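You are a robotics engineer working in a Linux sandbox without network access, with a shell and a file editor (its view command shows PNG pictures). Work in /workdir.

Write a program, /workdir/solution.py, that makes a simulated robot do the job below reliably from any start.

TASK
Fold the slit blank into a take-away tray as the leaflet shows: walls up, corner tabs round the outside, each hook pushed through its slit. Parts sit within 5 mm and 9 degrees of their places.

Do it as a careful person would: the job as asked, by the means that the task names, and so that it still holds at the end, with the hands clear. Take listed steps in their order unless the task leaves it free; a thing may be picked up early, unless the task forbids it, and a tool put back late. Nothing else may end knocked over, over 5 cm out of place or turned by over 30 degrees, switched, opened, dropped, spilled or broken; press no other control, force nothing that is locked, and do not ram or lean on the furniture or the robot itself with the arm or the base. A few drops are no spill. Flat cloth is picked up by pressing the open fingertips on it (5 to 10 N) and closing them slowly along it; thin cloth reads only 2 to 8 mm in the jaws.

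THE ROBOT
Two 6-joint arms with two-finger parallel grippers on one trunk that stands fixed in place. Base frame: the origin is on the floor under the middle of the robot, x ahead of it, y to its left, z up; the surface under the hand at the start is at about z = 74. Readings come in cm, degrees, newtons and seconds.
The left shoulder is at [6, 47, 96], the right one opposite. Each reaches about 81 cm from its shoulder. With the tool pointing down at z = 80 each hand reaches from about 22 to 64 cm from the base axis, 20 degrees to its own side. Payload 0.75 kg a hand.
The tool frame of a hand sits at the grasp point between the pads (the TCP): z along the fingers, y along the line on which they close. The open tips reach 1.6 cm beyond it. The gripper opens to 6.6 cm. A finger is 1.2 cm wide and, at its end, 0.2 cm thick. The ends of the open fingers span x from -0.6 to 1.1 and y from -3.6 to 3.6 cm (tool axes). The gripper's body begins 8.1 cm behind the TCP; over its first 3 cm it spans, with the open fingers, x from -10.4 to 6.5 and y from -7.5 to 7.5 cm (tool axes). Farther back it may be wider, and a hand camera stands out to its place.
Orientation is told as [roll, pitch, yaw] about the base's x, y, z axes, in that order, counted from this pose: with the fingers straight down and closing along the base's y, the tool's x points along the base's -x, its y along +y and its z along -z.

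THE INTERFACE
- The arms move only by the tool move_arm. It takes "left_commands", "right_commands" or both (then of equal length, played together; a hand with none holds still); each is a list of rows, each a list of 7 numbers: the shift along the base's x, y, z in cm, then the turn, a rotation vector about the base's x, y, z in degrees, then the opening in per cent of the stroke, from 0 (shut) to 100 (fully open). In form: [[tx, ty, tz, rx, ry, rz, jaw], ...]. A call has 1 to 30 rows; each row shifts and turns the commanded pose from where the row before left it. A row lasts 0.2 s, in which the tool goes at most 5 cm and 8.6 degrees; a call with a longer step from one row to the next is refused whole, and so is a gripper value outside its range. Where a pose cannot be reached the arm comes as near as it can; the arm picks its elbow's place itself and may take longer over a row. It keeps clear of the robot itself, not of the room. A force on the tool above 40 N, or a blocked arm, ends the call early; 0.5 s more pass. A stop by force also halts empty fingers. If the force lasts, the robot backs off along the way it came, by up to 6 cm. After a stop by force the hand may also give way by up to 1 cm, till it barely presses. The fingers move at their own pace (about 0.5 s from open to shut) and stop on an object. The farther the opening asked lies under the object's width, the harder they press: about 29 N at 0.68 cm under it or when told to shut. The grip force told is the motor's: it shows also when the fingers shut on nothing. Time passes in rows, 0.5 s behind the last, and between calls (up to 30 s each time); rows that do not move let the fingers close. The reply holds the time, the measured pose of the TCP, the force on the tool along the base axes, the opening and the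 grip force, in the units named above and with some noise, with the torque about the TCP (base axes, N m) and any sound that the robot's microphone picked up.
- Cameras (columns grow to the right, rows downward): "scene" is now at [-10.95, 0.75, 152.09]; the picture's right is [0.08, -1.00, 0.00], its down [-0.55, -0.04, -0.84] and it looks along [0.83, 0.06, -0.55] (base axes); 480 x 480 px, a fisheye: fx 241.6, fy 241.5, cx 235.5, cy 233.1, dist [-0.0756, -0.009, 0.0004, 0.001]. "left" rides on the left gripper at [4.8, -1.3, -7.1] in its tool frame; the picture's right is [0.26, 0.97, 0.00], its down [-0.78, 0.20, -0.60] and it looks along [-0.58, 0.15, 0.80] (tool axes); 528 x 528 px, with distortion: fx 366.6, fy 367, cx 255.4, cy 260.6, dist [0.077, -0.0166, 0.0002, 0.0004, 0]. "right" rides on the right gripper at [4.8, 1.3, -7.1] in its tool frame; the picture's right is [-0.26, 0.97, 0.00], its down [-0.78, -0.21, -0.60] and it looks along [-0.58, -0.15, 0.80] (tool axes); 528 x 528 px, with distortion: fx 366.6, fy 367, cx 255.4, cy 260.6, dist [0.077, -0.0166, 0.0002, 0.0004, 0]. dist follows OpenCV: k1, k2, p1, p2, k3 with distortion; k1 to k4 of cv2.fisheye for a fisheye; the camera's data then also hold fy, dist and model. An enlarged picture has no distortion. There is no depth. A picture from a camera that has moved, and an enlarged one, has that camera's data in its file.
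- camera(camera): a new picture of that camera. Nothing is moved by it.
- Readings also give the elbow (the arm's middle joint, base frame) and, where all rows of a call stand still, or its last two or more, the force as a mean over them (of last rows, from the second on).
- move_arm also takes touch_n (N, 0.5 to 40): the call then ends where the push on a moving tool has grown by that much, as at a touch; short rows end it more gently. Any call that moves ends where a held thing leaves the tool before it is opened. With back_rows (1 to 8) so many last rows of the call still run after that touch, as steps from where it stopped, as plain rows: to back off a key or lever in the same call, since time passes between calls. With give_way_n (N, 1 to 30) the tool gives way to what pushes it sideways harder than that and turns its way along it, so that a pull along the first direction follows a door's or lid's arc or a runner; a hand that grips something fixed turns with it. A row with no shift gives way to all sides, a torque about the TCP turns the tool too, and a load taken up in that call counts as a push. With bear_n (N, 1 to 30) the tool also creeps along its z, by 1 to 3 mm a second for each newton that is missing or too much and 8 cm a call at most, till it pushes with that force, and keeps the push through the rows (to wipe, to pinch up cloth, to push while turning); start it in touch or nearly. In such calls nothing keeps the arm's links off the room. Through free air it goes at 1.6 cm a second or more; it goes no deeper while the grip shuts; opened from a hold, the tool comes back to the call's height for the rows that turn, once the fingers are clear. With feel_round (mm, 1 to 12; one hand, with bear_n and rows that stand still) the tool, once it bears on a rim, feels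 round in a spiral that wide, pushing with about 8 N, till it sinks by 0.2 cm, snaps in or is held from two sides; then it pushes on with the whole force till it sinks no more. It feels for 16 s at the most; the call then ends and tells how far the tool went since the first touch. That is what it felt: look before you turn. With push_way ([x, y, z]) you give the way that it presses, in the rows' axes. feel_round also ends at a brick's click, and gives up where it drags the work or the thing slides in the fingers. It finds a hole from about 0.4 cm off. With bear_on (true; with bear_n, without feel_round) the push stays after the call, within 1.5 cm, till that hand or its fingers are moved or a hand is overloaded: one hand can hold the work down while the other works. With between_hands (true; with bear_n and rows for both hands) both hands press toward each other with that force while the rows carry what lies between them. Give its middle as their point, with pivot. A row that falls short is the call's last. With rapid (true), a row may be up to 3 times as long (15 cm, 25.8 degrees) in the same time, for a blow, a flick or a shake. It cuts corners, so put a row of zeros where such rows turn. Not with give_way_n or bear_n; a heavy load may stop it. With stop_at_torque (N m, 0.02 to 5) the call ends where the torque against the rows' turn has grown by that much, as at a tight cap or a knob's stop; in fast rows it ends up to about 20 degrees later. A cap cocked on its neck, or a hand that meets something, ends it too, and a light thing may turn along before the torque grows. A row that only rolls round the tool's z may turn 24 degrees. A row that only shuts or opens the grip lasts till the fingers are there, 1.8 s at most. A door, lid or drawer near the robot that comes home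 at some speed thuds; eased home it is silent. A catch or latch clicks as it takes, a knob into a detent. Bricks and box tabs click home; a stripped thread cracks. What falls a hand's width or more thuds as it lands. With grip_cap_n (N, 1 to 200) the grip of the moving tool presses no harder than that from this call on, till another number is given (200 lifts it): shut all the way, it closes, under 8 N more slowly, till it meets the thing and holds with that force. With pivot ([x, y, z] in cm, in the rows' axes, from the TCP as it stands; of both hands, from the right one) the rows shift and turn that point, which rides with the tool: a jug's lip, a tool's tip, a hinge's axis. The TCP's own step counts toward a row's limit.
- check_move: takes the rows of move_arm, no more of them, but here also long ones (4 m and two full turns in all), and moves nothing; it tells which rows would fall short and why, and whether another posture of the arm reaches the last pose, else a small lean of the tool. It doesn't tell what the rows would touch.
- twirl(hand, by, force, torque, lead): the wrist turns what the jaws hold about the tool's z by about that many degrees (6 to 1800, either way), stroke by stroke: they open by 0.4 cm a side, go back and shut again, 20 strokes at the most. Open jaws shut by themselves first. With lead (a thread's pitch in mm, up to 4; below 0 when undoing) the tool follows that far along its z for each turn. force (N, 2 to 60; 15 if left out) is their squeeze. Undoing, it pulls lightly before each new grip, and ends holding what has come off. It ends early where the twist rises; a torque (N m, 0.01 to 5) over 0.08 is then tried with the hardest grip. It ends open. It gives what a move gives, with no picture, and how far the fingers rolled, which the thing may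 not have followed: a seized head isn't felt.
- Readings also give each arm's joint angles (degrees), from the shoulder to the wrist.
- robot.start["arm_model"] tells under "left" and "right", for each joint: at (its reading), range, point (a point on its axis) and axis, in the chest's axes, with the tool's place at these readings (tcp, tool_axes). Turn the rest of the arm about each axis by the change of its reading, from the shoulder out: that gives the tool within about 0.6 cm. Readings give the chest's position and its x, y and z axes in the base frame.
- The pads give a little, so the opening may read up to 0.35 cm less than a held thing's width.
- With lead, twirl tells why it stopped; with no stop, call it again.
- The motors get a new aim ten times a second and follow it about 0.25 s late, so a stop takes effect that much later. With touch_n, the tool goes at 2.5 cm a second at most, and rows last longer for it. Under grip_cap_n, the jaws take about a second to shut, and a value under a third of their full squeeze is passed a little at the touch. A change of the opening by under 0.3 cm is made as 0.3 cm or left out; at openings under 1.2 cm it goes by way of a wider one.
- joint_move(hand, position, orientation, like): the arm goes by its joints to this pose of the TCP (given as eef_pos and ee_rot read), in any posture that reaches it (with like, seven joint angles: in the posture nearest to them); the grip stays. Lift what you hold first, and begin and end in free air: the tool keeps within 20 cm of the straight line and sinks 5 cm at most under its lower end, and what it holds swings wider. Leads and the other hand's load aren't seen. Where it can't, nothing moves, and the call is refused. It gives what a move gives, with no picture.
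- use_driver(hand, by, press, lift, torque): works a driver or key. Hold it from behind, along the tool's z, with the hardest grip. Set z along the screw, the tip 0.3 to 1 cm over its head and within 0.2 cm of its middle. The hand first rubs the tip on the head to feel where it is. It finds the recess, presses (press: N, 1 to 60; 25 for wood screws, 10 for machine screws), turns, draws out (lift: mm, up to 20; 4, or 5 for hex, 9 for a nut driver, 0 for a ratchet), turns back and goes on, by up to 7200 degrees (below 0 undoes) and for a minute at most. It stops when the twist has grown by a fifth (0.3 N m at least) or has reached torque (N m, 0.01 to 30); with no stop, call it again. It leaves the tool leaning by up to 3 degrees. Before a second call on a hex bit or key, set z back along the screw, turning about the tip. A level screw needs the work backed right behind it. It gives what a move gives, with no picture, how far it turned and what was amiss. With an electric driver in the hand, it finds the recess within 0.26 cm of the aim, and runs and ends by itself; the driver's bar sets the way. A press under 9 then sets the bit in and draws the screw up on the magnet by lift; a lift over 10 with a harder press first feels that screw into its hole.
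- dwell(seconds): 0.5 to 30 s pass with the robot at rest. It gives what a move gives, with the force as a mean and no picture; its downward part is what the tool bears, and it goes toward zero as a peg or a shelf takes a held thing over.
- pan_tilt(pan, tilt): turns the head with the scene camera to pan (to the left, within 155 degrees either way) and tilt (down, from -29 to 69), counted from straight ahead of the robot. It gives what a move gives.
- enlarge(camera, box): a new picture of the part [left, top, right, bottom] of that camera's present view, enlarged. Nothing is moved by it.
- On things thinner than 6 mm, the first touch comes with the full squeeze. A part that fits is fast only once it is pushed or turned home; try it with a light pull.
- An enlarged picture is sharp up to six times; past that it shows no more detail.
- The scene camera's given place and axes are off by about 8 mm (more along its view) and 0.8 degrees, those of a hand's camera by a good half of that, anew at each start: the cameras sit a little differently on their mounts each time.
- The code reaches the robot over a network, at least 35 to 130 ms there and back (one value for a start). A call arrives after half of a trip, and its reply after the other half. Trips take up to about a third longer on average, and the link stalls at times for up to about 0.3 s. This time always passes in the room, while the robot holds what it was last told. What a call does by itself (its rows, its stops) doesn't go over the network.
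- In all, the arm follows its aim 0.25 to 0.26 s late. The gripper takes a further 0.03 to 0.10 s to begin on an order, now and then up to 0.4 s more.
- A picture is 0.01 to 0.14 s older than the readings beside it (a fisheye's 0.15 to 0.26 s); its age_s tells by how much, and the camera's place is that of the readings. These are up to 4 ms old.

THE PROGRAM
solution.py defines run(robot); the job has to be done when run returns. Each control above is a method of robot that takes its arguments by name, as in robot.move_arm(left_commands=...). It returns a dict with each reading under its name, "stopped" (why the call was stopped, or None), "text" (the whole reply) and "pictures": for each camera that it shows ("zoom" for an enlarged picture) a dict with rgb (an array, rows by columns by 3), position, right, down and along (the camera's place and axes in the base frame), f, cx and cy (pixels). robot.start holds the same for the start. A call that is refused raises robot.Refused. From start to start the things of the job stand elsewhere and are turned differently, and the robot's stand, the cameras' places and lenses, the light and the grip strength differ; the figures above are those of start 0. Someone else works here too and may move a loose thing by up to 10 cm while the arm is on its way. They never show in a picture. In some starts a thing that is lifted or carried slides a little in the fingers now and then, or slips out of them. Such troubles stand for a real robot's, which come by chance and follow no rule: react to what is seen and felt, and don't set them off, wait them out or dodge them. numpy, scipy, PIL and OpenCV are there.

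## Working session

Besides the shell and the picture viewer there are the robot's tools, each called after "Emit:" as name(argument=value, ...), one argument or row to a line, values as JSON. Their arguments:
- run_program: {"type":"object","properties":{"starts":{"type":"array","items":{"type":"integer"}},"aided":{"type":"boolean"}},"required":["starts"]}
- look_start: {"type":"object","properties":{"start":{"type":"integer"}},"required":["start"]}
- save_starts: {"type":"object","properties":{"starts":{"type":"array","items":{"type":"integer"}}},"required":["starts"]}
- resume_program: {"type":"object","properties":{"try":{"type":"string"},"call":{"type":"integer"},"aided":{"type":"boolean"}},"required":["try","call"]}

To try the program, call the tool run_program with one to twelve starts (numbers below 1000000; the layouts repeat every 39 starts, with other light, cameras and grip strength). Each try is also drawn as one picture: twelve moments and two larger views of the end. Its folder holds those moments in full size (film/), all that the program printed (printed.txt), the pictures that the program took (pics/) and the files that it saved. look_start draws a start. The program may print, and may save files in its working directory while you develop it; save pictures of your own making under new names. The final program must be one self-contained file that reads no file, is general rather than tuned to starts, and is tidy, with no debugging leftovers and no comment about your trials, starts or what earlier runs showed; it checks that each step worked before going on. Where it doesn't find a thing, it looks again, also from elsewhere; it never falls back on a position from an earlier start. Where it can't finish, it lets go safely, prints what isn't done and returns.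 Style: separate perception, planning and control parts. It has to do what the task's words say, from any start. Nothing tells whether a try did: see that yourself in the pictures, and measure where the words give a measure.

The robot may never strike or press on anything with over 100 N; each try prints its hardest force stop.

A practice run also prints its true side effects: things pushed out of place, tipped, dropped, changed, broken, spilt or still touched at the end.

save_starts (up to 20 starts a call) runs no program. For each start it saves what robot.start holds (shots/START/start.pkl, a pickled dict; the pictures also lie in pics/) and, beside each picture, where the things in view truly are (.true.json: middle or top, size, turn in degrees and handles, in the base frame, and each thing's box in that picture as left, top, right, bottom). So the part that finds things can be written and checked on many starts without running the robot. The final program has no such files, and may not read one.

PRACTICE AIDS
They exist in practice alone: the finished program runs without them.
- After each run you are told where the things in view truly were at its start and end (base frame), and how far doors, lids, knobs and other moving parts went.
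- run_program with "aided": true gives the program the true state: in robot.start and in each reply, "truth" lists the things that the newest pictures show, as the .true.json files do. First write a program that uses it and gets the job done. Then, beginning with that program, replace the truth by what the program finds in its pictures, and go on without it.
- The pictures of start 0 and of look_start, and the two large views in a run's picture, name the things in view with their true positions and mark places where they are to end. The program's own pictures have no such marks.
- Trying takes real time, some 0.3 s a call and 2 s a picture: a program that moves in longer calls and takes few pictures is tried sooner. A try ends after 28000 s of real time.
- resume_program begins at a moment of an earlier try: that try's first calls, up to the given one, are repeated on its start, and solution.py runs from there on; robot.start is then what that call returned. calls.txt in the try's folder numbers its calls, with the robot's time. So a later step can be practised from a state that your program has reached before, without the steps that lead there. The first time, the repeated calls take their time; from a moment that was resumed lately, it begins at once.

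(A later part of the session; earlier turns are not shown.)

```bash
cd /workdir && cat src/d_fit.py src/e_ctrl.py
```

```text
# ---------------------------------------------------------------- perception: the blank's edges

class Outline:
    """Points on the blank's cut edges, and which of them a camera can see."""

    def __init__(self):
        points, normals, owner, weight = [], [], [], []
        for index, panel in enumerate(PANELS.values()):
            for a, b in panel.cut:
                length = np.linalg.norm(b - a)
                count = int(max(3, length / (0.16 if length < 3.5 else 0.4)))
                margin = min(0.25, 0.13 / length)
                for share in np.linspace(margin, 1 - margin, count):
                    points.append([*(a + share * (b - a)), CARD / 2])
                    normals.append([(b - a)[1] / length, -(b - a)[0] / length, 0])
                    owner.append(index)
        self.points, self.normals, self.owner = np.array(points), np.array(normals), np.array(owner)

    def placed(self, frames, points, owner):
        T = np.array(list(frames.values()))[owner]
        return np.einsum("nij,nj->ni", T[:, :3, :3], points) + T[:, :3, 3]

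    def turned(self, frames, vectors, owner):
        return np.einsum("nij,nj->ni", np.array(list(frames.values()))[owner, :3, :3], vectors)

    @staticmethod
    def first_hit(frames, eye, targets, skip):
        """For rays from the eye through the targets: the nearest panel hit, and at what share of the way."""
        nearest, which = np.full(len(targets), np.inf), np.full(len(targets), -1)
        for index, (name, panel) in enumerate(PANELS.items()):
            back = inverse(frames[name])
            start = apply(back, eye)
            ray = apply(back, targets) - start
            share = (CARD / 2 - start[2]) / np.where(np.abs(ray[:, 2]) < 1e-9, 1e-9, ray[:, 2])
            spot = start[:2] + share[:, None] * ray[:, :2]
            crossings = np.zeros(len(targets), int)
            for ring in panel.rings:
                a, b = ring[:, None], np.roll(ring, -1, axis=0)[:, None]
                spans = (a[..., 1] > spot[:, 1]) != (b[..., 1] > spot[:, 1])
                rise = np.where(spans, b[..., 1] - a[..., 1], 1)
                crossings += (spans & (spot[:, 0] < a[..., 0] + (spot[:, 1] - a[..., 1]) / rise
                                       * (b[..., 0] - a[..., 0]))).sum(axis=0)
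            hit = (crossings % 2 == 1) & (share > 0) & (share < nearest) & (skip != index)
            nearest[hit], which[hit] = share[hit], index
        return nearest, which


OUTLINE = Outline()


class Belief:
    """What is known of the blank (pose, crease angles) and of the errors in the robot's readings.

    One Gaussian over all of it; each picture narrows it by fitting the blank's cut edges.
    """
    PLACE, ANGLES = np.arange(0, 6), np.arange(6, 18)
    ERRORS = {"left": np.arange(18, 24), "right": np.arange(24, 30), "scene": np.arange(30, 36)}
    JOINT_DOUBT = vec(0.6, 0.8, 0.8, 1.5, 1.5, 2.5)

    def __init__(self, kinematics):
        self.kinematics = kinematics
        self.mounts = {}
        self.x = np.zeros(36)
        self.P = np.diag(np.r_[3, 3, 0.3, 0.02, 0.02, 6, np.full(12, 0.3), self.JOINT_DOUBT, self.JOINT_DOUBT,
                               0.6, 0.6, 0.8, 0.6, 0.6, 0.6]**2)

    def blank(self, x=None):
        x = self.x if x is None else x
        return pose(from_rotvec((x[3], x[4], 0)) @ turn(UP, x[5]), x[:3])

    def index(self, flap):
        return self.ANGLES[FLAPS.index(flap)]

    def angle(self, flap):
        return self.x[self.index(flap)]

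    def frames(self, x=None):
        x = self.x if x is None else x
        T = self.blank(x)
        return {name: T @ frame for name, frame in fold(x[self.ANGLES]).items()}

    def tool(self, hand, joints, x=None):
        x = self.x if x is None else x
        return self.kinematics[hand].forward(joints + x[self.ERRORS[hand]])

    def camera(self, source, picture, joints, x=None):
        x = self.x if x is None else x
        if source == "scene":
            return nudged(picture.pose, x[self.ERRORS["scene"]])
        return self.tool(source, joints, x) @ self.mounts[source]

    def loosen(self, indices, doubt):
        self.P[indices, indices] += np.square(doubt)

    def forget(self, indices, values, doubt):
        self.x[indices] = values
        self.P[indices, :] = 0
        self.P[:, indices] = 0
        self.P[indices, indices] = np.square(doubt)


class EdgeFit:
    """Fits a belief to one picture."""

    def __init__(self, belief, picture, source, joints=None):
        self.belief, self.picture, self.source, self.joints = belief, picture, source, joints
        self.free = np.r_[belief.PLACE, belief.ANGLES, belief.ERRORS[source]]
        self.dark = cv2.dilate((cv2.GaussianBlur(picture.rgb.max(axis=2), (0, 0), 1.5) < 52).astype(np.uint8),
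                               np.ones((5, 5), np.uint8)).astype(np.float32)

    def project(self, x, points, owner):
        camera = self.belief.camera(self.source, self.picture, self.joints, x)
        return self.picture.pixels(apply(inverse(camera), OUTLINE.placed(self.belief.frames(x), points, owner)))

    def edges(self, x, border=4):
        """The edge points in view: place on their panels, pixels, pixel normals, and whether card lies behind."""
        frames = self.belief.frames(x)
        camera = self.belief.camera(self.source, self.picture, self.joints, x)
        eye = camera[:3, 3]
        world = OUTLINE.placed(frames, OUTLINE.points, OUTLINE.owner)
        keep = np.flatnonzero(self.picture.inside(self.picture.pixels(apply(inverse(camera), world)), border))
        world, points, flat, owner = world[keep], OUTLINE.points[keep], OUTLINE.normals[keep], OUTLINE.owner[keep]
        outward = OUTLINE.turned(frames, flat, owner)
        face = OUTLINE.turned(frames, np.tile(UP, (len(keep), 1)), owner)
        tangent = np.cross(face, outward)
        ray = world - eye
        ray /= np.linalg.norm(ray, axis=1)[:, None]
        across = np.cross(tangent, ray)
        length = np.linalg.norm(across, axis=1)
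        across *= (np.sign((across * outward).sum(axis=1)) / (length + 1e-9))[:, None]
        rim = np.sign((across * face).sum(axis=1))
        cut_seen = (outward * ray).sum(axis=1) < 0
        points = points + np.outer(rim * np.where(cut_seen, 0.25, 0.5) * CARD, UP)
        world = OUTLINE.placed(frames, points, owner)
        covered = np.zeros(len(keep), bool)
        behind = np.zeros(len(keep), int)
        for offset in (-0.08, 0.1, 0.2):
            share, _ = OUTLINE.first_hit(frames, eye, world + offset * across, owner)
            covered |= share < 0.998
            behind += np.isfinite(share) & (offset > 0)
        uv = self.picture.pixels(apply(inverse(camera), world))
        along = self.picture.pixels(apply(inverse(camera), world + 0.01 * tangent)) - uv
        out = self.picture.pixels(apply(inverse(camera), world + 0.01 * across)) - uv
        normal = np.c_[-along[:, 1], along[:, 0]] / (np.linalg.norm(along, axis=1)[:, None] + 1e-9)
        normal *= np.sign((normal * out).sum(axis=1))[:, None]
        good = ~covered & (length > 0.3) & (behind != 1)
        return points[good], owner[good], uv[good], normal[good], behind[good] == 2

    def jacobian(self, x, points, owner, uv):
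        J = np.zeros((len(uv), 2, len(x)))
        for k in self.free:
            moved = x.copy()
            moved[k] += 0.01
            J[:, :, k] = (self.project(moved, points, owner) - uv) / 0.01
        return J

    def rough(self, x, rng):
        """A search through the belief's range for the state whose outline has card inside and table outside."""
        P = self.belief.P
        points, owner, uv, normal, on_card = self.edges(x, border=-30)
        points, owner, uv, normal = points[~on_card], owner[~on_card], uv[~on_card], normal[~on_card]
        if len(uv) < 10:
            return x, 4.0
        J = self.jacobian(x, points, owner, uv)
        root = np.linalg.cholesky(P + 1e-10 * np.eye(len(x)))
        _, size, ways = np.linalg.svd((J @ root).reshape(-1, len(x)), full_matrices=False)
        size = size / np.sqrt(len(uv))
        ways = ways[:max(1, int((size > 1.0).sum()))]
        moves = (J @ root @ ways.T).astype(np.float32)
        mean, spread = np.zeros(len(ways)), np.eye(len(ways)) * 1.4
        width = size[0]
        last = self.picture.size - 1
        for _ in range(8):
            blur = float(np.clip(width / 3, 1.5, 8))
            smooth = cv2.GaussianBlur(self.picture.brown, (0, 0), blur)
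            lit = cv2.GaussianBlur(self.dark, (0, 0), blur / 2) < 0.2
            gx, gy = (np.pad(-blur * np.gradient(smooth, axis=a)[1:-1, 1:-1], 1) * lit for a in (1, 0))
            tries = mean + rng.standard_normal((700, len(ways))) @ spread.T
            at = np.clip(np.rint(uv[:, :, None] + moves @ tries.T.astype(np.float32)), 0, last).astype(int)
            step = gx[at[:, 1], at[:, 0]] * normal[:, :1] + gy[at[:, 1], at[:, 0]] * normal[:, 1:]
            score = np.clip(step / 0.08, -1, 1).sum(axis=0) - 0.5 * (tries**2).sum(axis=1)
            best = tries[np.argsort(-score)[:35]]
            mean = best.mean(axis=0)
            spread = np.linalg.cholesky(1.5 * np.atleast_2d(np.cov(best.T)) + 1e-8 * np.eye(len(ways)))
            width = np.sqrt(np.square(moves @ spread).sum() / len(uv))
            if width < 2.5:
                break
        return x + root @ ways.T @ mean, width

    def match(self, uv, normal, on_card, reach):
        """Offset along each normal to the nearest fitting edge, and whether there is one."""
        colour, offsets = steps_along(self.picture.brown, uv, normal, reach)
        shade, _ = steps_along(np.log(self.picture.grey + 10), uv, normal, reach)
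        score = np.where(on_card[:, None], np.abs(shade) / 0.07, colour / 0.035)
        near = np.exp(-0.5 * (offsets / reach)**2)
        offset, _ = best_step(np.minimum(score, 3 + 0.3 * score) * near, offsets)
        height = score[np.arange(len(uv)), np.abs(offsets - offset[:, None]).argmin(axis=1)]
        spot = uv + offset[:, None] * normal
        lit = (sample(self.dark, spot) < 0.5) & self.picture.inside(spot)
        return offset, (height > 1) & lit, sample(self.dark, uv) < 0.5

    def run(self, seed=0):
        belief = self.belief
        x, width = self.rough(belief.x.copy(), np.random.default_rng(seed))
        information = np.linalg.inv(belief.P)
        H = information
        for reach in (np.clip(3 * width, 8, 20), 8, 6, 4, 3, 3):
            points, owner, uv, normal, on_card = self.edges(x)
            if len(uv) < 10:
                self.share, self.count = 0.0, 0
                return self
            offset, found, lit = self.match(uv, normal, on_card, reach)
            J = np.einsum("nik,ni->nk", self.jacobian(x, points, owner, uv), normal)
            trust = found * np.where(on_card, 0.4, 1.0) / 2.0**2
            change = np.zeros(len(x))
            for _ in range(6):
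                weight = trust / (1 + ((offset - J @ change) / (reach / 4))**2)
                H = (J.T * weight) @ J + information
                change = np.linalg.solve(H, (J.T * weight) @ offset - information @ (x - belief.x))
            x = x + change
        self.x, self.P = x, np.linalg.inv(H)
        self.owner, self.on_card, self.lit, self.uv = owner, on_card, lit, uv
        self.hit = found & (np.abs(offset - J @ change) < 1.5)
        self.count = int(self.hit.sum())
        self.share = (self.hit & ~on_card).sum() / max(1, (lit & ~on_card).sum())
        return self

    def accept(self):
        self.belief.x, self.belief.P = self.x, (self.P + self.P.T) / 2


# ---------------------------------------------------------------- control

class Trouble(Exception):
    """A step could not be done."""


class Arm:
    """One arm's readings and command, with the sag and the play that lie between the two."""
    SAG = vec(0, 1.19, 1.2, 4, 4, 4)                    # degrees per metre of lever
    PLAY = vec(0.16, 0.25, 0.39, 0.16, 0.16, 0.12)      # degrees, without load
    PLAY_BY_LOAD = vec(0, 0.65, 0, 0, 0, 0)             # degrees per metre of lever
    STIFFNESS = vec(1.1, 4.2, 4.2, 3.0, 3.0, 3.0)       # N m per degree
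    STILL = vec(0.04, 0.06, 0.06, 0.05, 0.05, 0.1)      # degrees: a smaller step is left out

    def __init__(self, start, hand):
        self.hand, self.kinematics = hand, Kinematics(start, hand)
        self.joints = np.delete(start[hand + "_joint angles"], 2)
        self.read(start)
        self.goal = self.joints.copy()
        self.aim = self.joints + self.SAG * self.levers(self.joints) + vec(0, 0.27, 0, 0, 0, 0)
        self.heading, self.load = np.zeros(6), np.zeros(6)
        self.jaw = 100.0

    def read(self, reply):
        self.pose = read_pose(reply, self.hand)
        told = np.delete(reply[self.hand + "_joint angles"], 2)
        solved = self.kinematics.solve(self.pose, told)
        self.joints = told if solved is None or np.abs(solved - told).max() > 1.5 else solved
        self.opening = reply[self.hand + "_opening"]
        self.force = np.array(reply[self.hand + "_wrist_force"])

    def levers(self, joints):
        """The levers (m) at which the weights of the upper arm, the forearm and the hand hang on each joint."""
        T, points, axes = self.kinematics.chain(joints)
        rise = [np.cross(axes, p - points)[:, 2] / 100 for p in (points[2], points[3], T[:3, 3])]
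        return rise[0] * (np.arange(6) < 2) + rise[1] * (np.arange(6) < 3) + 0.5 * rise[2]

    def load_for(self, force, point):
        """By how much the aims must lie beyond the joints for this point of the tool to push with this force."""
        T, points, axes = self.kinematics.chain(self.joints)
        return np.cross(axes, apply(T, point) - points) @ force / 100 / self.STIFFNESS

    def aims_for(self, path, load, free):
        """Joint aims that lead the joints through these angles in spite of their sag and play."""
        aims, at = [], self.joints if free else self.goal
        loaded = (np.abs(load) > 0.5 * self.PLAY) & (np.arange(6) != 1)
        growing = np.abs(load) > np.abs(self.load) + 0.2 * self.PLAY
        self.heading = np.where(loaded & growing, np.sign(load), self.heading)
        for k, joints in enumerate(path):
            against = loaded & ((joints - at) * load < 0) & (self.heading * load > 0)
            moving = np.abs(joints - at) > np.where(against, 0.6 * self.PLAY, self.STILL)
            self.heading = np.where(moving, np.sign(joints - at), self.heading)
            at = np.where(moving, joints, at)
            levers = self.levers(at)
            aims.append(at + self.SAG * levers + self.heading * (self.PLAY + self.PLAY_BY_LOAD * np.abs(levers))
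                        + self.load + (load - self.load) * (k + 1) / len(path))
        self.load, self.goal = load, at
        return aims

    def aim_at(self, joints, load, heading):
        levers = self.levers(joints)
        self.goal, self.load, self.heading = joints, load, heading
        return joints + self.SAG * levers + heading * (self.PLAY + self.PLAY_BY_LOAD * np.abs(levers)) + load

    def learn(self, before, gain=0.5):
        """After a move that nothing held up: where a joint came to rest tells where its aim truly lies."""
        moved = np.abs(self.joints - before) > 2 * self.STILL
        short = (self.goal - self.joints) * self.heading > 0
        self.aim = self.aim + gain * np.clip(self.joints - self.goal, -1, 1) * (moved | short)


class Rig:
    """Moves the hands to true poses, as far as the belief knows the readings' errors."""

    def __init__(self, robot):
        self.robot = robot
        self.arms = {hand: Arm(robot.start, hand) for hand in HANDS}
        self.belief = Belief({hand: arm.kinematics for hand, arm in self.arms.items()})
        self.reply = robot.start
        self.sounds = []

    def tool(self, hand):
        return self.belief.tool(hand, self.arms[hand].joints)

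    def joints_for(self, hand, T, near=None):
        arm = self.arms[hand]
        joints = arm.kinematics.solve(T, arm.joints if near is None else near)
        if joints is None:
            raise Trouble("the %s hand cannot reach" % hand)
        return joints - self.belief.x[self.belief.ERRORS[hand]]

    def take(self, reply):
        self.reply = reply
        for arm in self.arms.values():
            arm.read(reply)
        return reply

    def rows(self, hand, aims, jaws):
        arm = self.arms[hand]
        poses = [arm.kinematics.forward(q) for q in [arm.aim] + aims]
        return [[*map(float, difference(b, a)), float(jaw)] for a, b, jaw in zip(poses, poses[1:], jaws)]

    def split(self, aims, jaws):
        """The same aims with others put in where a step is too long for one row."""
        steps = np.array([[max(np.linalg.norm(row[:3]) / 4.0, np.linalg.norm(row[3:6]) / 7.5)
                           for row in self.rows(hand, aims[hand], jaws[hand])] for hand in aims])
        counts = np.maximum(1, np.ceil(steps.max(axis=0))).astype(int)
        finer = {hand: [a + (b - a) * (k + 1) / n for a, b, n in zip([self.arms[hand].aim] + path, path, counts)
                        for k in range(n)] for hand, path in aims.items()}
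        return finer, {hand: list(np.repeat(jaws[hand], counts)) for hand in aims}

    def send(self, aims, jaws, **options):
        """Plays joint aims (lists of equal length by hand); tells whether they ran to their end."""
        aims, jaws = self.split(aims, jaws)
        count = len(next(iter(aims.values())))
        for first in range(0, count, 30):
            part = slice(first, first + 30)
            commands = {hand + "_commands": self.rows(hand, aims[hand][part], jaws[hand][part]) for hand in aims}
            reply = self.take(self.robot.move_arm(**commands, **options))
            cut = bool(reply["stopped"]) or "out of reach" in reply["text"]
            for hand in aims:
                arm = self.arms[hand]
                arm.aim, arm.jaw = aims[hand][part][-1], jaws[hand][part][-1]
                if cut:
                    arm.aim, arm.goal, arm.load = arm.joints.copy(), arm.joints.copy(), np.zeros(6)
            if cut:
                print("CUT", reply["stopped"], [l for l in reply["text"].split("\n") if "reach" in l])
                return False
        return True

    def follow(self, hand, poses, opening=None, speed=2.5, spin=6.0, free=True, force=(0, 0, 0), point=TIP, **options):
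        """Leads the tool through these poses, at most so many cm and degrees a row."""
        arm = self.arms[hand]
        at, path = self.tool(hand) if free else self.belief.tool(hand, arm.goal), []
        for T in poses:
            d = difference(T, at)
            count = int(max(1, np.ceil(np.linalg.norm(d[:3]) / speed), np.ceil(np.linalg.norm(d[3:]) / spin)))
            for k in range(1, count + 1):
                path.append(self.joints_for(hand, between(at, T, k / count), path[-1] if path else None))
            at = T
        jaw = arm.jaw if opening is None else np.clip(100 * opening / STROKE, 0, 100)
        before = arm.joints
        done = self.send({hand: arm.aims_for(path, arm.load_for(force, point), free)}, {hand: [jaw] * len(path)}, **options)
        if done and free:
            arm.learn(before)
        return done

    def settle(self, hand, T, within=0.08, tries=5, **options):
        for _ in range(tries):
            self.follow(hand, [T], **options)
            miss = apply(self.tool(hand), TIP) - apply(T, TIP)
            if np.linalg.norm(miss) < within:
                break
        return miss

    def lean(self, hand, force, point=TIP, driving=(1,), travel=0.0, rows=3, **options):
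        """Pushes with this force from where the tool is; the driving joints first go on by travel (cm)."""
        arm = self.arms[hand]
        load = arm.load_for(force, point)
        heading = np.sign(load) * np.isin(np.arange(6), driving)
        rate = np.radians(np.abs(load) * arm.STIFFNESS * 100 / np.linalg.norm(force))
        joints = arm.joints + heading * travel / max(1e-6, np.abs(heading) @ rate)
        start, aim = arm.aim, arm.aim_at(joints, load, heading)
        return self.send({hand: [start + (aim - start) * (k + 1) / rows for k in range(rows)]},
                         {hand: [arm.jaw] * rows}, **options)

    def creep(self, hand, point, spots, forces):
        """Leads a point of the tool through these spots by waist and wrist alone, which have little play."""
        arm = self.arms[hand]
        joints, heading, aims = arm.joints.copy(), arm.heading * vec(1, 0, 0, 1, 1, 1), []
        light = [0, 3, 4, 5]
        for spot, force in zip(spots, forces):
            before = joints.copy()
            for _ in range(2):
                T, points, axes = arm.kinematics.chain(joints + self.belief.x[self.belief.ERRORS[hand]])
                J = np.radians(np.cross(axes, apply(T, point) - points))[light]
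                joints[light] += np.linalg.lstsq(np.vstack([J.T, 0.002 * axes[light].T]),
                                                 np.r_[spot - apply(T, point), 0, 0, 0], rcond=None)[0]
            load = arm.load_for(force, point)
            heading = np.where(np.abs(joints - before) > 0.02, np.sign(joints - before), heading)
            heading[0] = np.sign(load[0]) if abs(load[0]) > arm.PLAY[0] else heading[0]
            aims.append(arm.aim_at(joints.copy(), load, heading))
        return self.send({hand: aims}, {hand: [arm.jaw] * len(aims)})

    def shift(self, hand, step, count=1, **options):
        """Shifts the command itself, without regard to play: for pressing and letting up."""
        arm = self.arms[hand]
        T = arm.kinematics.forward(arm.aim)
        aims = [arm.kinematics.solve(nudged(T, np.r_[np.asarray(step) * k / count, 0, 0, 0]), arm.aim)
                for k in range(1, count + 1)]
        return self.send({hand: aims}, {hand: [arm.jaw] * count}, **options)

    def grip(self, hand, opening, **options):
        arm = self.arms[hand]
        return self.send({hand: [arm.aim]}, {hand: [float(np.clip(100 * opening / STROKE, 0, 100))]}, **options)

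    def rest(self, seconds=0.5):
        self.take(self.robot.dwell(seconds=seconds))
```

```bash
cd /workdir && sed -n 1,330p exp_common.py
```

```text
import pickle,re
from PIL import Image, ImageDraw
np.set_printoptions(precision=2,suppress=True,linewidth=200)
def overlay(fit):
    im=fit.picture.rgb.copy()
    if not hasattr(fit,'uv'): return im
    for u,h,c,l in zip(fit.uv,fit.hit,fit.on_card,fit.lit):
        col=((0,255,255) if c else (0,255,0)) if h else ((255,0,0) if l else (120,120,120))
        cv2.circle(im,(int(u[0]*16),int(u[1]*16)),14,col,-1,cv2.LINE_AA,4)
    return im
def true_things(truth):
    return {t['name'][16:]:t for t in truth if t['name'].startswith('slit')}
def flap_of(name,t,B):
    p=apply(inverse(B),t['pivot']);sx,sy=int(np.sign(p[0])),int(np.sign(p[1]))
    return ('end',sx) if 'end wall' in name else ('side',sy) if 'side wall' in name else ('tab',sx,sy) if 'tab' in name else ('hook',sx,sy)
NAMES={}
for sx,a in((1,'right'),(-1,'left')):
    NAMES[a+' end wall']=('end',sx)
    for sy,b in((1,'back'),(-1,'front')):
        NAMES[b+' side wall']=('side',sy);NAMES[f'{b} {a} corner tab']=('tab',sx,sy);NAMES[f'{b} {a} hook']=('hook',sx,sy)
SHORT={f:f[0][0].upper()+''.join('+' if k>0 else '-' for k in f[1:]) for f in FLAPS}
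class Counted:
    def __init__(s,r): s.r=r;s.n=0;s.start=r.start;s.Refused=r.Refused
    def __getattr__(s,k):
        f=getattr(s.r,k)
        def g(**a):
            s.n+=1;r=f(**a)
            for l in r.get('text','').split('\n'):
                if re.search('sound|click|thud|crack|heard',l,re.I): print('SOUND',s.n,l)
            return r
        return g
class Lab(Rig):
    def __init__(s,robot,start=None):
        super().__init__(Counted(robot));s.n=0;s.true={};s.place=None;s.log=[]
    def check(s,tag=''):
        d={k:v for k,v in s.__dict__.items() if k not in('robot','belief','arms','scene','reply')}
        d['B']={k:v for k,v in s.belief.__dict__.items() if k!='kinematics'}
        d['A']={h:{k:v for k,v in a.__dict__.items() if k!='kinematics'} for h,a in s.arms.items()}
        d['start']={k:v for k,v in s.robot.start.items() if k!='pictures'}
        pickle.dump(d,open(f'ck{s.robot.n}.pkl','wb'));print('== checkpoint',tag,s.robot.n)
    @classmethod
    def resume(c,robot,run,n):
        import glob
        d=pickle.load(open(glob.glob(f'/workdir/runs/{run}*/ck{n}.pkl')[0],'rb'))
        R=Counted(robot);R.start=d.pop('start');s=c(R);s.robot.n=n
        s.belief.__dict__.update(d.pop('B'))
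        for h,a in d.pop('A').items(): s.arms[h].__dict__.update(a)
        s.__dict__.update(d);s.n=0;return s
    def send(s,aims,jaws,**o):
        d=super().send(aims,jaws,**o)
        for h in aims:
            a=s.arms[h];s.log.append((h,d,a.aim.copy(),a.joints.copy(),a.force.copy(),np.array(s.reply[h+'_torque'])))
        return d
    def setup(s):
        st=s.robot.start
        for h in HANDS:
            p=Picture(st['pictures'][h]);s.belief.mounts[h]=find_camera_mount(p,inverse(read_pose(st,h))@p.pose,6.6)
        b=true_things(st['truth'])[''];yaw=b['yaw']-180*(b['yaw']>0)
        s.belief.forget(s.belief.PLACE,[*b['centre'][:2],74,0,0,yaw],[.05,.05,.02,.02,.02,.4])
        s.moved={h:s.arms[h].joints for h in HANDS}
    def note(s,r):
        T=true_things(r.get('truth',[]))
        if '' in T: s.place=(T['']['centre'],T['']['yaw'],T['']['tilt'])
        new={NAMES[k]:t['now'] for k,t in T.items() if k};s.true.update(new);s.new=new
    def tt(s): return ' '.join(f'{SHORT[f]}={a:.0f}' for f,a in s.new.items() if abs(a)>.5)+' '+str(s.place)
    def save(s,im,t):
        im=Image.fromarray(im);d=ImageDraw.Draw(im);d.rectangle([0,12,6*len(t)+4,24],fill=(0,0,0));d.text((2,12),t,fill=(255,255,0));im.save(f'v{s.n:03d}.png');s.n+=1
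    def look(s,h,tag='',fit=True,use_truth=True):
        r=s.robot.camera(camera=h);s.note(r);B=s.belief;p=Picture(r['pictures'][h]);q=s.arms[h].joints
        if not fit:
            tag and print(tag,s.tt());s.save(p.rgb,tag+' '+s.tt());return
        if use_truth:
            for f,a in s.new.items(): B.forget([B.index(f)],a,.5)
        d=np.abs(q-s.moved[h]).max();s.moved[h]=q
        Ji=np.linalg.inv(s.arms[h].kinematics.jacobian(q));k=min(1,.15+d/40);e=B.ERRORS[h]
        B.P[np.ix_(e,e)]+=Ji@np.diag((k*vec(.3,.3,.3,1,1,1))**2)@Ji.T
        T0=s.tool(h);F=EdgeFit(B,p,h,q).run()
        if F.count>20 and F.share>.5: F.accept()
        print(tag,h,F.count,'%.2f'%F.share,'corr',difference(s.tool(h),T0),'tip',s.tipb(h),s.tt())
        s.save(overlay(F),tag+' '+s.tt());return F
    def spy(s,P,tag='',half=22):
        if not hasattr(s,'scene'): s.scene=Picture(s.robot.camera(camera='scene')['pictures']['scene'])
        u,v=s.scene.pixels(apply(inverse(s.scene.pose),[P]))[0]
        r=s.robot.enlarge(camera='scene',box=[int(u-half),int(v-half),int(u+half),int(v+half)]);s.note(r)
        print(tag,s.tt());s.save(r['pictures']['zoom']['rgb'],tag+' '+s.tt())
    def tipb(s,h,y=0): return apply(inverse(s.belief.blank())@s.tool(h),TIP+vec(0,y,0))
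    def at(s,p,z,y,point=TIP):
        """tool pose in blank frame: point at p, tool z and y as given"""
        z=unit(z);y=unit(np.asarray(y,float)-z*np.dot(y,z));R=np.column_stack([np.cross(y,z),y,z])
        return s.belief.blank()@pose(R,np.asarray(p,float)-R@point)
    def dump(s,name='state.pkl'):
        B=s.belief
        pickle.dump(dict(x=B.x,P=B.P,mounts=B.mounts,arms={h:{k:v for k,v in a.__dict__.items() if k!='kinematics'} for h,a in s.arms.items()},moved=s.moved,log=s.log),open(name,'wb'))
S=lambda a:np.sin(np.radians(a));C=lambda a:np.cos(np.radians(a))
def press(L,h,force=17,step=.3,show=True):
    for k in range(12):
        L.shift(h,(0,0,-step),2)
        if L.arms[h].force[2]>force: break
    if show: print('press',k,L.tipb(h),L.arms[h].force)
class Scoop:
    """crease point c (blank frame), outward direction o, radius r"""
    def __init__(s,L,h,c,o,r,tilt,show=False):
        s.L,s.h,s.c,s.o,s.r,s.a,s.show=L,h,vec(*c),vec(*o),r,tilt,show
        s.side=np.cross(UP,s.o);s.z=-S(tilt)*s.o-C(tilt)*UP
        s.sg=1 if h=='right' else -1
        s.y=-s.sg*s.o;s.pt=TIP+vec(0,-s.sg*3.3,0);s.arm=L.arms[h]
    def T(s,d,z,v=0): return s.L.at(s.c+d*s.o+z*UP+v*s.side,s.z,s.y,s.pt)
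    def tip(s):
        p=apply(inverse(s.L.belief.blank())@s.L.tool(s.h),s.pt)-s.c
        return vec(p@s.o,p[2],p@s.side)
    def F(s,fd,fz): return s.L.belief.blank()[:3,:3]@(fd*s.o+fz*UP)
    def st(s,t):
        if s.show: print('   ',t,s.tip(),s.L.belief.blank()[:3,:3].T@s.arm.force)
    def go(s,d,z,v=0,fd=0,fz=0,**o): s.L.follow(s.h,[s.T(d,z,v)],force=s.F(fd,fz),point=s.pt,**o)
    def approach(s,gap=.3):
        L=s.L
        s.go(s.r+1.5,1.6,opening=6.6);L.rest();L.look(s.h)
        s.go(s.r+gap,.9);s.go(s.r+gap,.8);L.rest();L.look(s.h)
        s.go(s.r+gap,.6);s.go(s.r+gap,.45);s.st('over')
        z=s.tip()[1];low=z
        for k in range(12):
            z-=.12;p=s.tip();s.go(s.r+gap,z,free=False)
            if z<s.tip()[1]-.2 and p[1]-s.tip()[1]<.04: break
        s.st('down');s.z0=s.tip()[1]
    def engage(s,P):
        for f in (.6,1):
            s.go(s.r+.05,s.z0-.05,0,-P*f,-1,free=False,speed=.1);s.st('push')
        return s.tip()[0]>s.r-.3
    def state(s):
        d,z,v=s.tip();z-=s.z0;d+=s.r-s.r0
        return np.degrees(np.arctan2(z,d)),np.hypot(z,d)
    def lift(s,P,top,step=.15,k=0,keep=False):
        if not keep: s.r0=s.tip()[0];s.t2=0
        A=s.arm
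        for i in range(60):
            t,r=s.state()
            if r<s.r-.35 or t>s.t2+np.degrees(.6/s.r): return False
            if t>top: return True
            s.t2=t2=max(s.t2,t+np.degrees(step/s.r));T=k*t;z=s.tip()[1]
            s.go(s.r0-s.r+s.r*C(t2),s.z0+s.r*S(t2),0,-P*C(t)-T*S(t),-P*S(t)+T*C(t),free=False,speed=.1);s.st('lift %.0f/%.0f'%(t,t2))
            miss=s.z0+s.r*S(t2)-s.tip()[1]
            if miss>.04: A.lag[1]-=np.clip(miss*1.3,0,.25)
        return False
def hold(L,h,p,z,y,F=14):
    L.follow(h,[L.at((p[0],p[1],2),z,y)],opening=0)
    L.follow(h,[L.at((p[0],p[1],.6),z,y)])
    L.lean(h,vec(0,0,-3),travel=L.tipb(h)[2]-.16);print('hold',L.tipb(h),L.arms[h].force)
    L.lean(h,vec(0,0,-F))
    print('hold',L.tipb(h),L.arms[h].force)

def touch(L,h,Tf,pt,z=.5,F=7.5,step=.12):
    """Tf(z) pose; descend until the force reading says so"""
    A=L.arms[h]
    for k in range(20):
        z-=step;L.follow(h,[Tf(z)],free=False,point=pt)
        if A.force[2]>F: break
    return z
def waist(L,h,pt,force,rows=3):
    A=L.arms[h];d=A.load_for(force,pt)[0];a0=A.aim.copy()
    d=A.joints[0]+d+np.sign(d)*A.play[0]-a0[0]
    L.send({h:[a0+np.r_[d*(k+1)/rows,0,0,0,0,0] for k in range(rows)]},{h:[A.jaw]*rows})
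def hook_flip(L,h,c,a=25,P=5,rows=4):
    H=('hook',*c);A=L.arms[h]
    s=Scoop(L,h,(18.51*c[0],12.9*c[1],0),(c[0],0,0),1.1,a,show=True)
    tang=unit(np.cross(UP,L.belief.blank()@np.r_[s.c,1][:4] if 0 else apply(L.belief.blank(),s.c)-A.kinematics.shoulder))
    inward=s.F(-1,0);tang*=np.sign(tang@inward);lat=(tang@(L.belief.blank()[:3,:3]@s.side))/(tang@inward)
    print('off tangent',np.degrees(np.arctan(lat)))
    s.go(s.r+1.5,1.6,opening=6.6);L.rest();L.look(h)
    g=.3;v=-lat*g
    s.go(s.r+g,.9,v);s.go(s.r+g,.8,v);L.rest();L.look(h)
    s.go(s.r+g,.6,v);s.go(s.r+g,.45,v);s.st('over')
    touch(L,h,lambda z:s.T(s.r+g,z,v),s.pt,s.tip()[1]);s.st('down')
    waist(L,h,s.pt,tang*(P+1));s.st('preload')
    for w in (5.6,4.6,3.6,2.6,0):
        L.send({h:[A.aim]},{h:[100*w/6.6]});s.st('close %.1f'%w);L.look(h,'c%.1f'%w,fit=False)
    s.go(0,2.5,free=False);s.go(2.6,2,opening=6.6);L.rest();L.look(h,'after')
    return s
def hook_flat(L,h,c,a=23):
    s=Scoop(L,h,(18.51*c[0],12.9*c[1],0),(c[0],0,0),1.1,a,show=True);s.pt=TIP
    s.go(2.2,1.2,opening=0);s.go(1.8,.6);s.go(1.6,.35);s.st('ready')
    for d,z in ((1,.35),(.55,.45),(.3,.8),(-.1,.85),(-.5,.75)):
        s.go(d,z,speed=.3);s.st('%.2f %.2f'%(d,z));L.look(h,'%.2f %.2f'%(d,z),fit=False)
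    touch(L,h,lambda z:s.T(-.55,z),s.pt,.7,F=10,step=.15);s.st('pressed');L.look(h,'pressed',fit=False)
    s.go(-.3,1.6,free=False);s.go(1.5,2.2);s.go(2.6,2.2,opening=6.6);s.pt=TIP+vec(0,-s.sg*3.3,0);s.go(2.6,2);L.rest();L.look(h,'after')

class Hinge:
    """work at a crease: frame from belief; tilt a (outward lean), cam side, finger point"""
    def __init__(s,L,h,flap,along=0,cam=1,show=True):
        s.L,s.h,s.flap,s.along,s.cam,s.show=L,h,flap,along,cam,show;s.arm=L.arms[h];s.p=PANELS[flap];s.parent=None
    def frame(s):
        p=s.p;F=s.L.belief.frames()[p.parent] if s.parent is None else s.L.belief.blank()@s.parent
        return F@pose(np.column_stack([p.outward,-p.axis,UP]),p.crease-p.axis*s.along-vec(0,0,CARD/2))
    def pt(s,w): return TIP+vec(0,s.cam*w/2,0)
    def T(s,d,z,a,w,v=0):
        y=s.cam*vec(C(a),0,-S(a));zt=vec(-S(a),0,-C(a));R=np.column_stack([np.cross(y,zt),y,zt])
        return s.frame()@pose(R,vec(d,v,z)-R@s.pt(w))
    def tip(s,w=None):
        p=apply(inverse(s.frame())@s.L.tool(s.h),s.pt(s.arm.opening if w is None else w));return p[[0,2,1]]
    def st(s,t):
        if s.show: print('   ',t,s.tip(),'w %.2f'%s.arm.opening,s.frame()[:3,:3].T@s.arm.force,s.L.reply[s.h+'_gripper_force'])
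    def go(s,d,z,a,w,v=0,fd=0,fz=0,jaw=None,**o):
        return s.L.follow(s.h,[s.T(d,z,a,w,v)],opening=w if jaw is None else jaw,force=s.frame()[:3,:3]@vec(fd,0,fz),point=s.pt(w),**o)
    def arc(s,r,t0,t1,a,w,**o):
        n=int(abs(t1-t0)/8)+1
        return s.L.follow(s.h,[s.T(r*C(t),.08+r*S(t),a,w) for t in np.linspace(t0,t1,n+1)[1:]],**o)
def wall_lift(L,h,flap,along,cam,a=30,top=30,P=5,far=True,k=.2):
    s=Hinge(L,h,flap,along,cam);r=3.79;w=6.59;A=s.arm
    if far: s.go(r+1.5,6,a,w)
    s.go(r+1.5,1.6,a,w);L.rest();L.look(h)
    s.go(r+.45,.9,a,w);L.rest();L.look(h)
    s.go(r+.45,.4,a,w);s.st('over');pt=s.pt(w)
    L.lean(h,vec(0,0,-3),pt,travel=s.tip()[1]-.05);s.st('down')
    F=s.frame();R=F[:3,:3];tang=unit(np.cross(UP,F[:3,3]+r*R[:,0]-A.kinematics.shoulder));c=-tang@R[:,0];tang*=np.sign(c);c=abs(c)
    print('    off',np.degrees(np.arccos(c)))
    L.lean(h,tang*(P*c+2)-3*UP,pt,driving=(0,1),travel=0,rows=1) if 0 else None
    load=A.load_for(tang*(P*c+2),pt)[0];lever=abs(load)*1.1*100/(P*c+2)
    a0=A.aim.copy();d=A.joints[0]+load+np.sign(load)*(.16+np.degrees((s.tip()[0]-r)/c/lever))-a0[0]
    L.send({h:[a0+np.r_[d*(i+1)/4,0,0,0,0,0] for i in range(4)]},{h:[A.jaw]*4});s.st('push')
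    d0,z0,v0=s.tip(w)
    t0=0
    for t1 in (10,20,top):
        ts=np.linspace(t0,t1,4)[1:] if t0 else np.r_[0,np.linspace(0,t1,4)[1:]]
        d,z,v=s.tip(w);rr=np.hypot(d-d0+r,z-z0);t=np.degrees(np.arctan2(z-z0,d-d0+r))
        if rr<r-.5: break
        ts=np.linspace(t,t1,5)
        L.creep(h,pt,[apply(F,(d0-r+rr*C(t),v,z0+rr*S(t))) for t in ts],[R@(P*vec(-C(t),0,-S(t))+min(2,t*k)*vec(-S(t),0,C(t))) for t in ts]);t0=t1
        s.st('lift %d'%t1);L.look(h,'lift',fit=False)
    return s
def unhold(L,h):
    T=L.tool(h);L.follow(h,[pose(T[:3,:3],T[:3,3]+vec(0,0,1.5))],free=False,speed=.5);L.follow(h,[pose(T[:3,:3],T[:3,3]+vec(0,0,7))],opening=6.6)
def lift2(L,h,flap,along,cam,a=10,P=11,top=50,gap=.35,press=4,w=6.59,far=True):
    s=Hinge(L,h,flap,along,cam,show=False);r=3.79;A=s.arm;pt=s.pt(w)
    if far: s.go(r+1.5,6,a,w);s.go(r+1.5,1.6,a,w);L.rest();L.look(h)
    s.go(r+gap+.3,1.0,a,w);L.rest();L.look(h)
    s.go(r+gap,.7,a,w);s.go(r+gap,.35,a,w);o=[s.tip(w)]
    L.lean(h,vec(0,0,-press),pt,travel=s.tip()[1]-.03);o.append(s.tip(w))
    d0,z0,v0=s.tip(w);A.goal=A.joints.copy()
    s.go(r-.05,z0,a,w,v0,fd=-P*.5,fz=-press,free=False,speed=.1);o.append(s.tip(w))
    s.go(r-.05,z0,a,w,v0,fd=-P,fz=-press,free=False,speed=.1);o.append(s.tip(w))
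    d1,z1,v1=s.tip(w);R=s.frame()[:3,:3]
    if d1>r-.4:
        ts=np.r_[np.arange(2.5,10,2.5),np.arange(10,top+.1,5)];aims=[];q=None
        for t in ts:
            q=L.joints_for(h,s.T(d1-r+r*C(t),z1+r*S(t),a,w,v1),q);p=np.interp(t,[15,50],[P,P*.6])
            aims+=A.aims_for([q],A.load_for(R@(p*vec(-C(t),0,-S(t))+1*vec(-S(t),0,C(t))),pt),False)
        L.send({h:aims},{h:[A.jaw]*len(aims)})
    o.append(s.tip(w));print('lift',*o,s.frame()[:3,:3].T@A.force)
    L.look(h,'lifted',fit=False)
    d,z,v=s.tip(w);s.go(d+.9,z+.5,a,w,free=False);s.go(r+1,z+.3,a,w);L.rest();L.look(h,'released')
    s.show=True
    return s
def stroke(s,top,a=10,w=6.59,dwell=0,r=2.8):
    L,h=s.L,s.h;t0=L.belief.angle(s.flap)
    e=vec(3.79*C(t0),3.79*S(t0));low=max(.35,e[1]-1.0)
    s.go(e[0]+.8,e[1]+.5,a,w);s.go(e[0]+.6,low,a,w)
    ts=np.linspace(t0,top,int(abs(top-t0)/7)+2);path=[]
    for t in ts:
        z=max(low,min(r,3.79*S(t)-1.0));path.append(s.T(max(3.79*C(t),z/np.tan(np.radians(t)) if t>85 else -9)-.1 if t<=85 else z/np.tan(np.radians(t)),z,a,w))
    L.follow(h,path,point=s.pt(w),free=False,force=s.frame()[:3,:3]@vec(-1,0,0));s.st('pushed')
    if dwell: L.rest(dwell)
    L.look(h,'pushed',fit=False)
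    s.go(3.5,3,a,w,free=False);s.go(4.6,3,a,w);L.rest();L.look(h,'released')
def lift2(L,h,flap,along,cam,a=10,P=11,tops=(8,15,25,35,50),gap=.3,press=3,w=6.59,far=True,pics=True):
    s=Hinge(L,h,flap,along,cam,show=False);r=3.79;A=s.arm;pt=s.pt(w)
    if far: s.go(r+1.5,6,a,w);s.go(r+1.5,1.6,a,w);L.rest();L.look(h)
    s.go(r+gap+.3,1.0,a,w);L.rest();L.look(h)
    s.go(r+gap,.7,a,w);s.go(r+gap,.35,a,w);o=[s.tip(w)]
    L.lean(h,vec(0,0,-press),pt,travel=s.tip()[1]-.03);o.append(s.tip(w))
    d0,z0,v0=s.tip(w);A.goal=A.joints.copy();R=s.frame()[:3,:3]
    s.go(r-.05,z0,a,w,v0,fd=-P*.5,fz=-press,free=False,speed=.1);o.append(s.tip(w))
    s.go(r-.05,z0,a,w,v0,fd=-P,fz=-press,free=False,speed=.1);o.append(s.tip(w))
    d1,z1,v1=s.tip(w);t0=0;print('lift',*o)
    for top in tops:
        if np.hypot(s.tip(w)[0]-d1+r,s.tip(w)[1]-z1)<r-.4: break
        ts=np.linspace(t0,top,int(np.ceil((top-t0)/(2 if top<16 else 3.5)))+1)[1:];aims=[];q=None;a0=A.aim.copy()
        for t in ts:
            q=L.joints_for(h,s.T(d1-r+r*C(t),z1+r*S(t),a,w,v1),q);p=np.interp(t,[25,50],[P,P*.7])
            aims+=A.aims_for([q],A.load_for(R@(p*vec(-C(t),0,-S(t))+1*vec(-S(t),0,C(t))),pt),False)
        if t0==0: aims=[a0+(aims[0]-a0)*k/6 for k in range(1,6)]+aims
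        L.send({h:aims},{h:[A.jaw]*len(aims)});t0=top
        d,z,v=s.tip(w);print('   to',top,'at %.1f r %.2f v %.2f'%(np.degrees(np.arctan2(z-z1,d-d1+r)),np.hypot(z-z1,d-d1+r),v),R.T@A.force,end=' ')
        if pics: L.note(L.robot.camera(camera=h))
        print(L.new.get(flap))
    d,z,v=s.tip(w);s.go(d+.9,z+.5,a,w,free=False);s.go(r+1,z+.3,a,w);L.rest();L.look(h,'released')
    s.show=True
    return s
def lift3(L,h,flap,along,cam,a=25,P=11,top=36,gap=.3,press=3,w=6.59,far=True):
    s=Hinge(L,h,flap,along,cam,show=False);r=3.79;A=s.arm;pt=s.pt(w)
    if far: s.go(r+1.5,6,a,w);s.go(r+1.5,1.6,a,w);L.rest();L.look(h)
    s.go(r+gap+.3,1.0,a,w);L.rest();L.look(h)
    s.go(r+gap,.7,a,w);s.go(r+gap,.35,a,w);o=[s.tip(w)]
    L.lean(h,vec(0,0,-press),pt,travel=s.tip()[1]-.03);o.append(s.tip(w))
    d0,z0,v0=s.tip(w);A.goal=A.joints.copy();R=s.frame()[:3,:3]
    s.go(r-.05,z0,a,w,v0,fd=-P*.5,fz=-press,free=False,speed=.1);o.append(s.tip(w))
    s.go(r-.05,z0,a,w,v0,fd=-P,fz=-press,free=False,speed=.1);o.append(s.tip(w))
    d1,z1,v1=s.tip(w);t0=0;print('lift',*o);rr=r;extra=0;seen=[]
    for k in range(30):
        d,z,v=s.tip(w);t=np.degrees(np.arctan2(z-z1,d-d1+r));r2=np.hypot(z-z1,d-d1+r);seen.append('%.0f/%.2f'%(t,r2))
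        if r2<rr-.3 or t>top: break
        rr=r2;extra=np.clip(extra+.25*(t0-t),0,3);t1=min(t0,t+3)+5
        aims=[];q=None;a0=A.aim.copy()
        for t in np.linspace(t1-5,t1,4)[1:]:
            q=L.joints_for(h,s.T(d1-r+rr*C(t),z1+rr*S(t),a,w,v),q)
            aims+=A.aims_for([q],A.load_for(R@(P*vec(-C(t),0,-S(t))+(1+extra)*vec(-S(t),0,C(t))),pt),False)
        if t0==0: aims=[a0+(aims[0]-a0)*k/6 for k in range(1,6)]+aims
        L.send({h:aims},{h:[A.jaw]*len(aims)});t0=t1
    print('   ',*seen,extra,R.T@A.force)
    d,z,v=s.tip(w);s.go(d+.9,z+.5,a,w,free=False);s.go(r+1,z+.3,a,w);L.rest();L.look(h,'released')
    s.show=True
    return s
def raise_wall(L,h,flap,along,cam,**o):
    for k in range(4):
        s=lift3(L,h,flap,along,cam,far=k==0,**o)
        if L.belief.angle(flap)>8: return s
        L.belief.loosen([0,1,5],[.2,.2,.7])
    raise Trouble('no lift')
def clamp(L,h,flap,along,cam,lean=0,zt=1.8):
    s=Hinge(L,h,flap,along,cam);t=L.belief.angle(flap);d=(3.79*C(t)+zt/np.tan(np.radians(t)))/2
    T=lambda d,z:s.T(d,z,lean,0)
    L.follow(h,[T(d,7)],opening=4.5);L.rest();L.look(h,'over clamp')
    L.follow(h,[T(d,zt)]);L.grip(h,0);s.st('clamped')
    B=L.belief;F=s.frame();p=apply(L.tool(h),TIP);shift=F[:3,0]*((p-F[:3,3])@F[:3,0]+.05)
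    B.x[:2]+=shift[:2];B.loosen([0,1,5],[.3,.3,2]);B.forget([B.index(flap)],85-lean,2)
    return s
def carry(L,h,shift,yaw=0):
    B=L.belief;T0=L.tool(h);c=B.x[:3].copy()
    L.follow(h,[pose(None,(*shift,0))@about(c,UP,yaw)@T0],speed=1,spin=3)
    D=L.tool(h)@inverse(T0);B.x[:2]=apply(D,c)[:2];B.x[5]+=to_rotvec(D[:3,:3])[2];B.loosen([0,1,5],[.3,.3,2])
```

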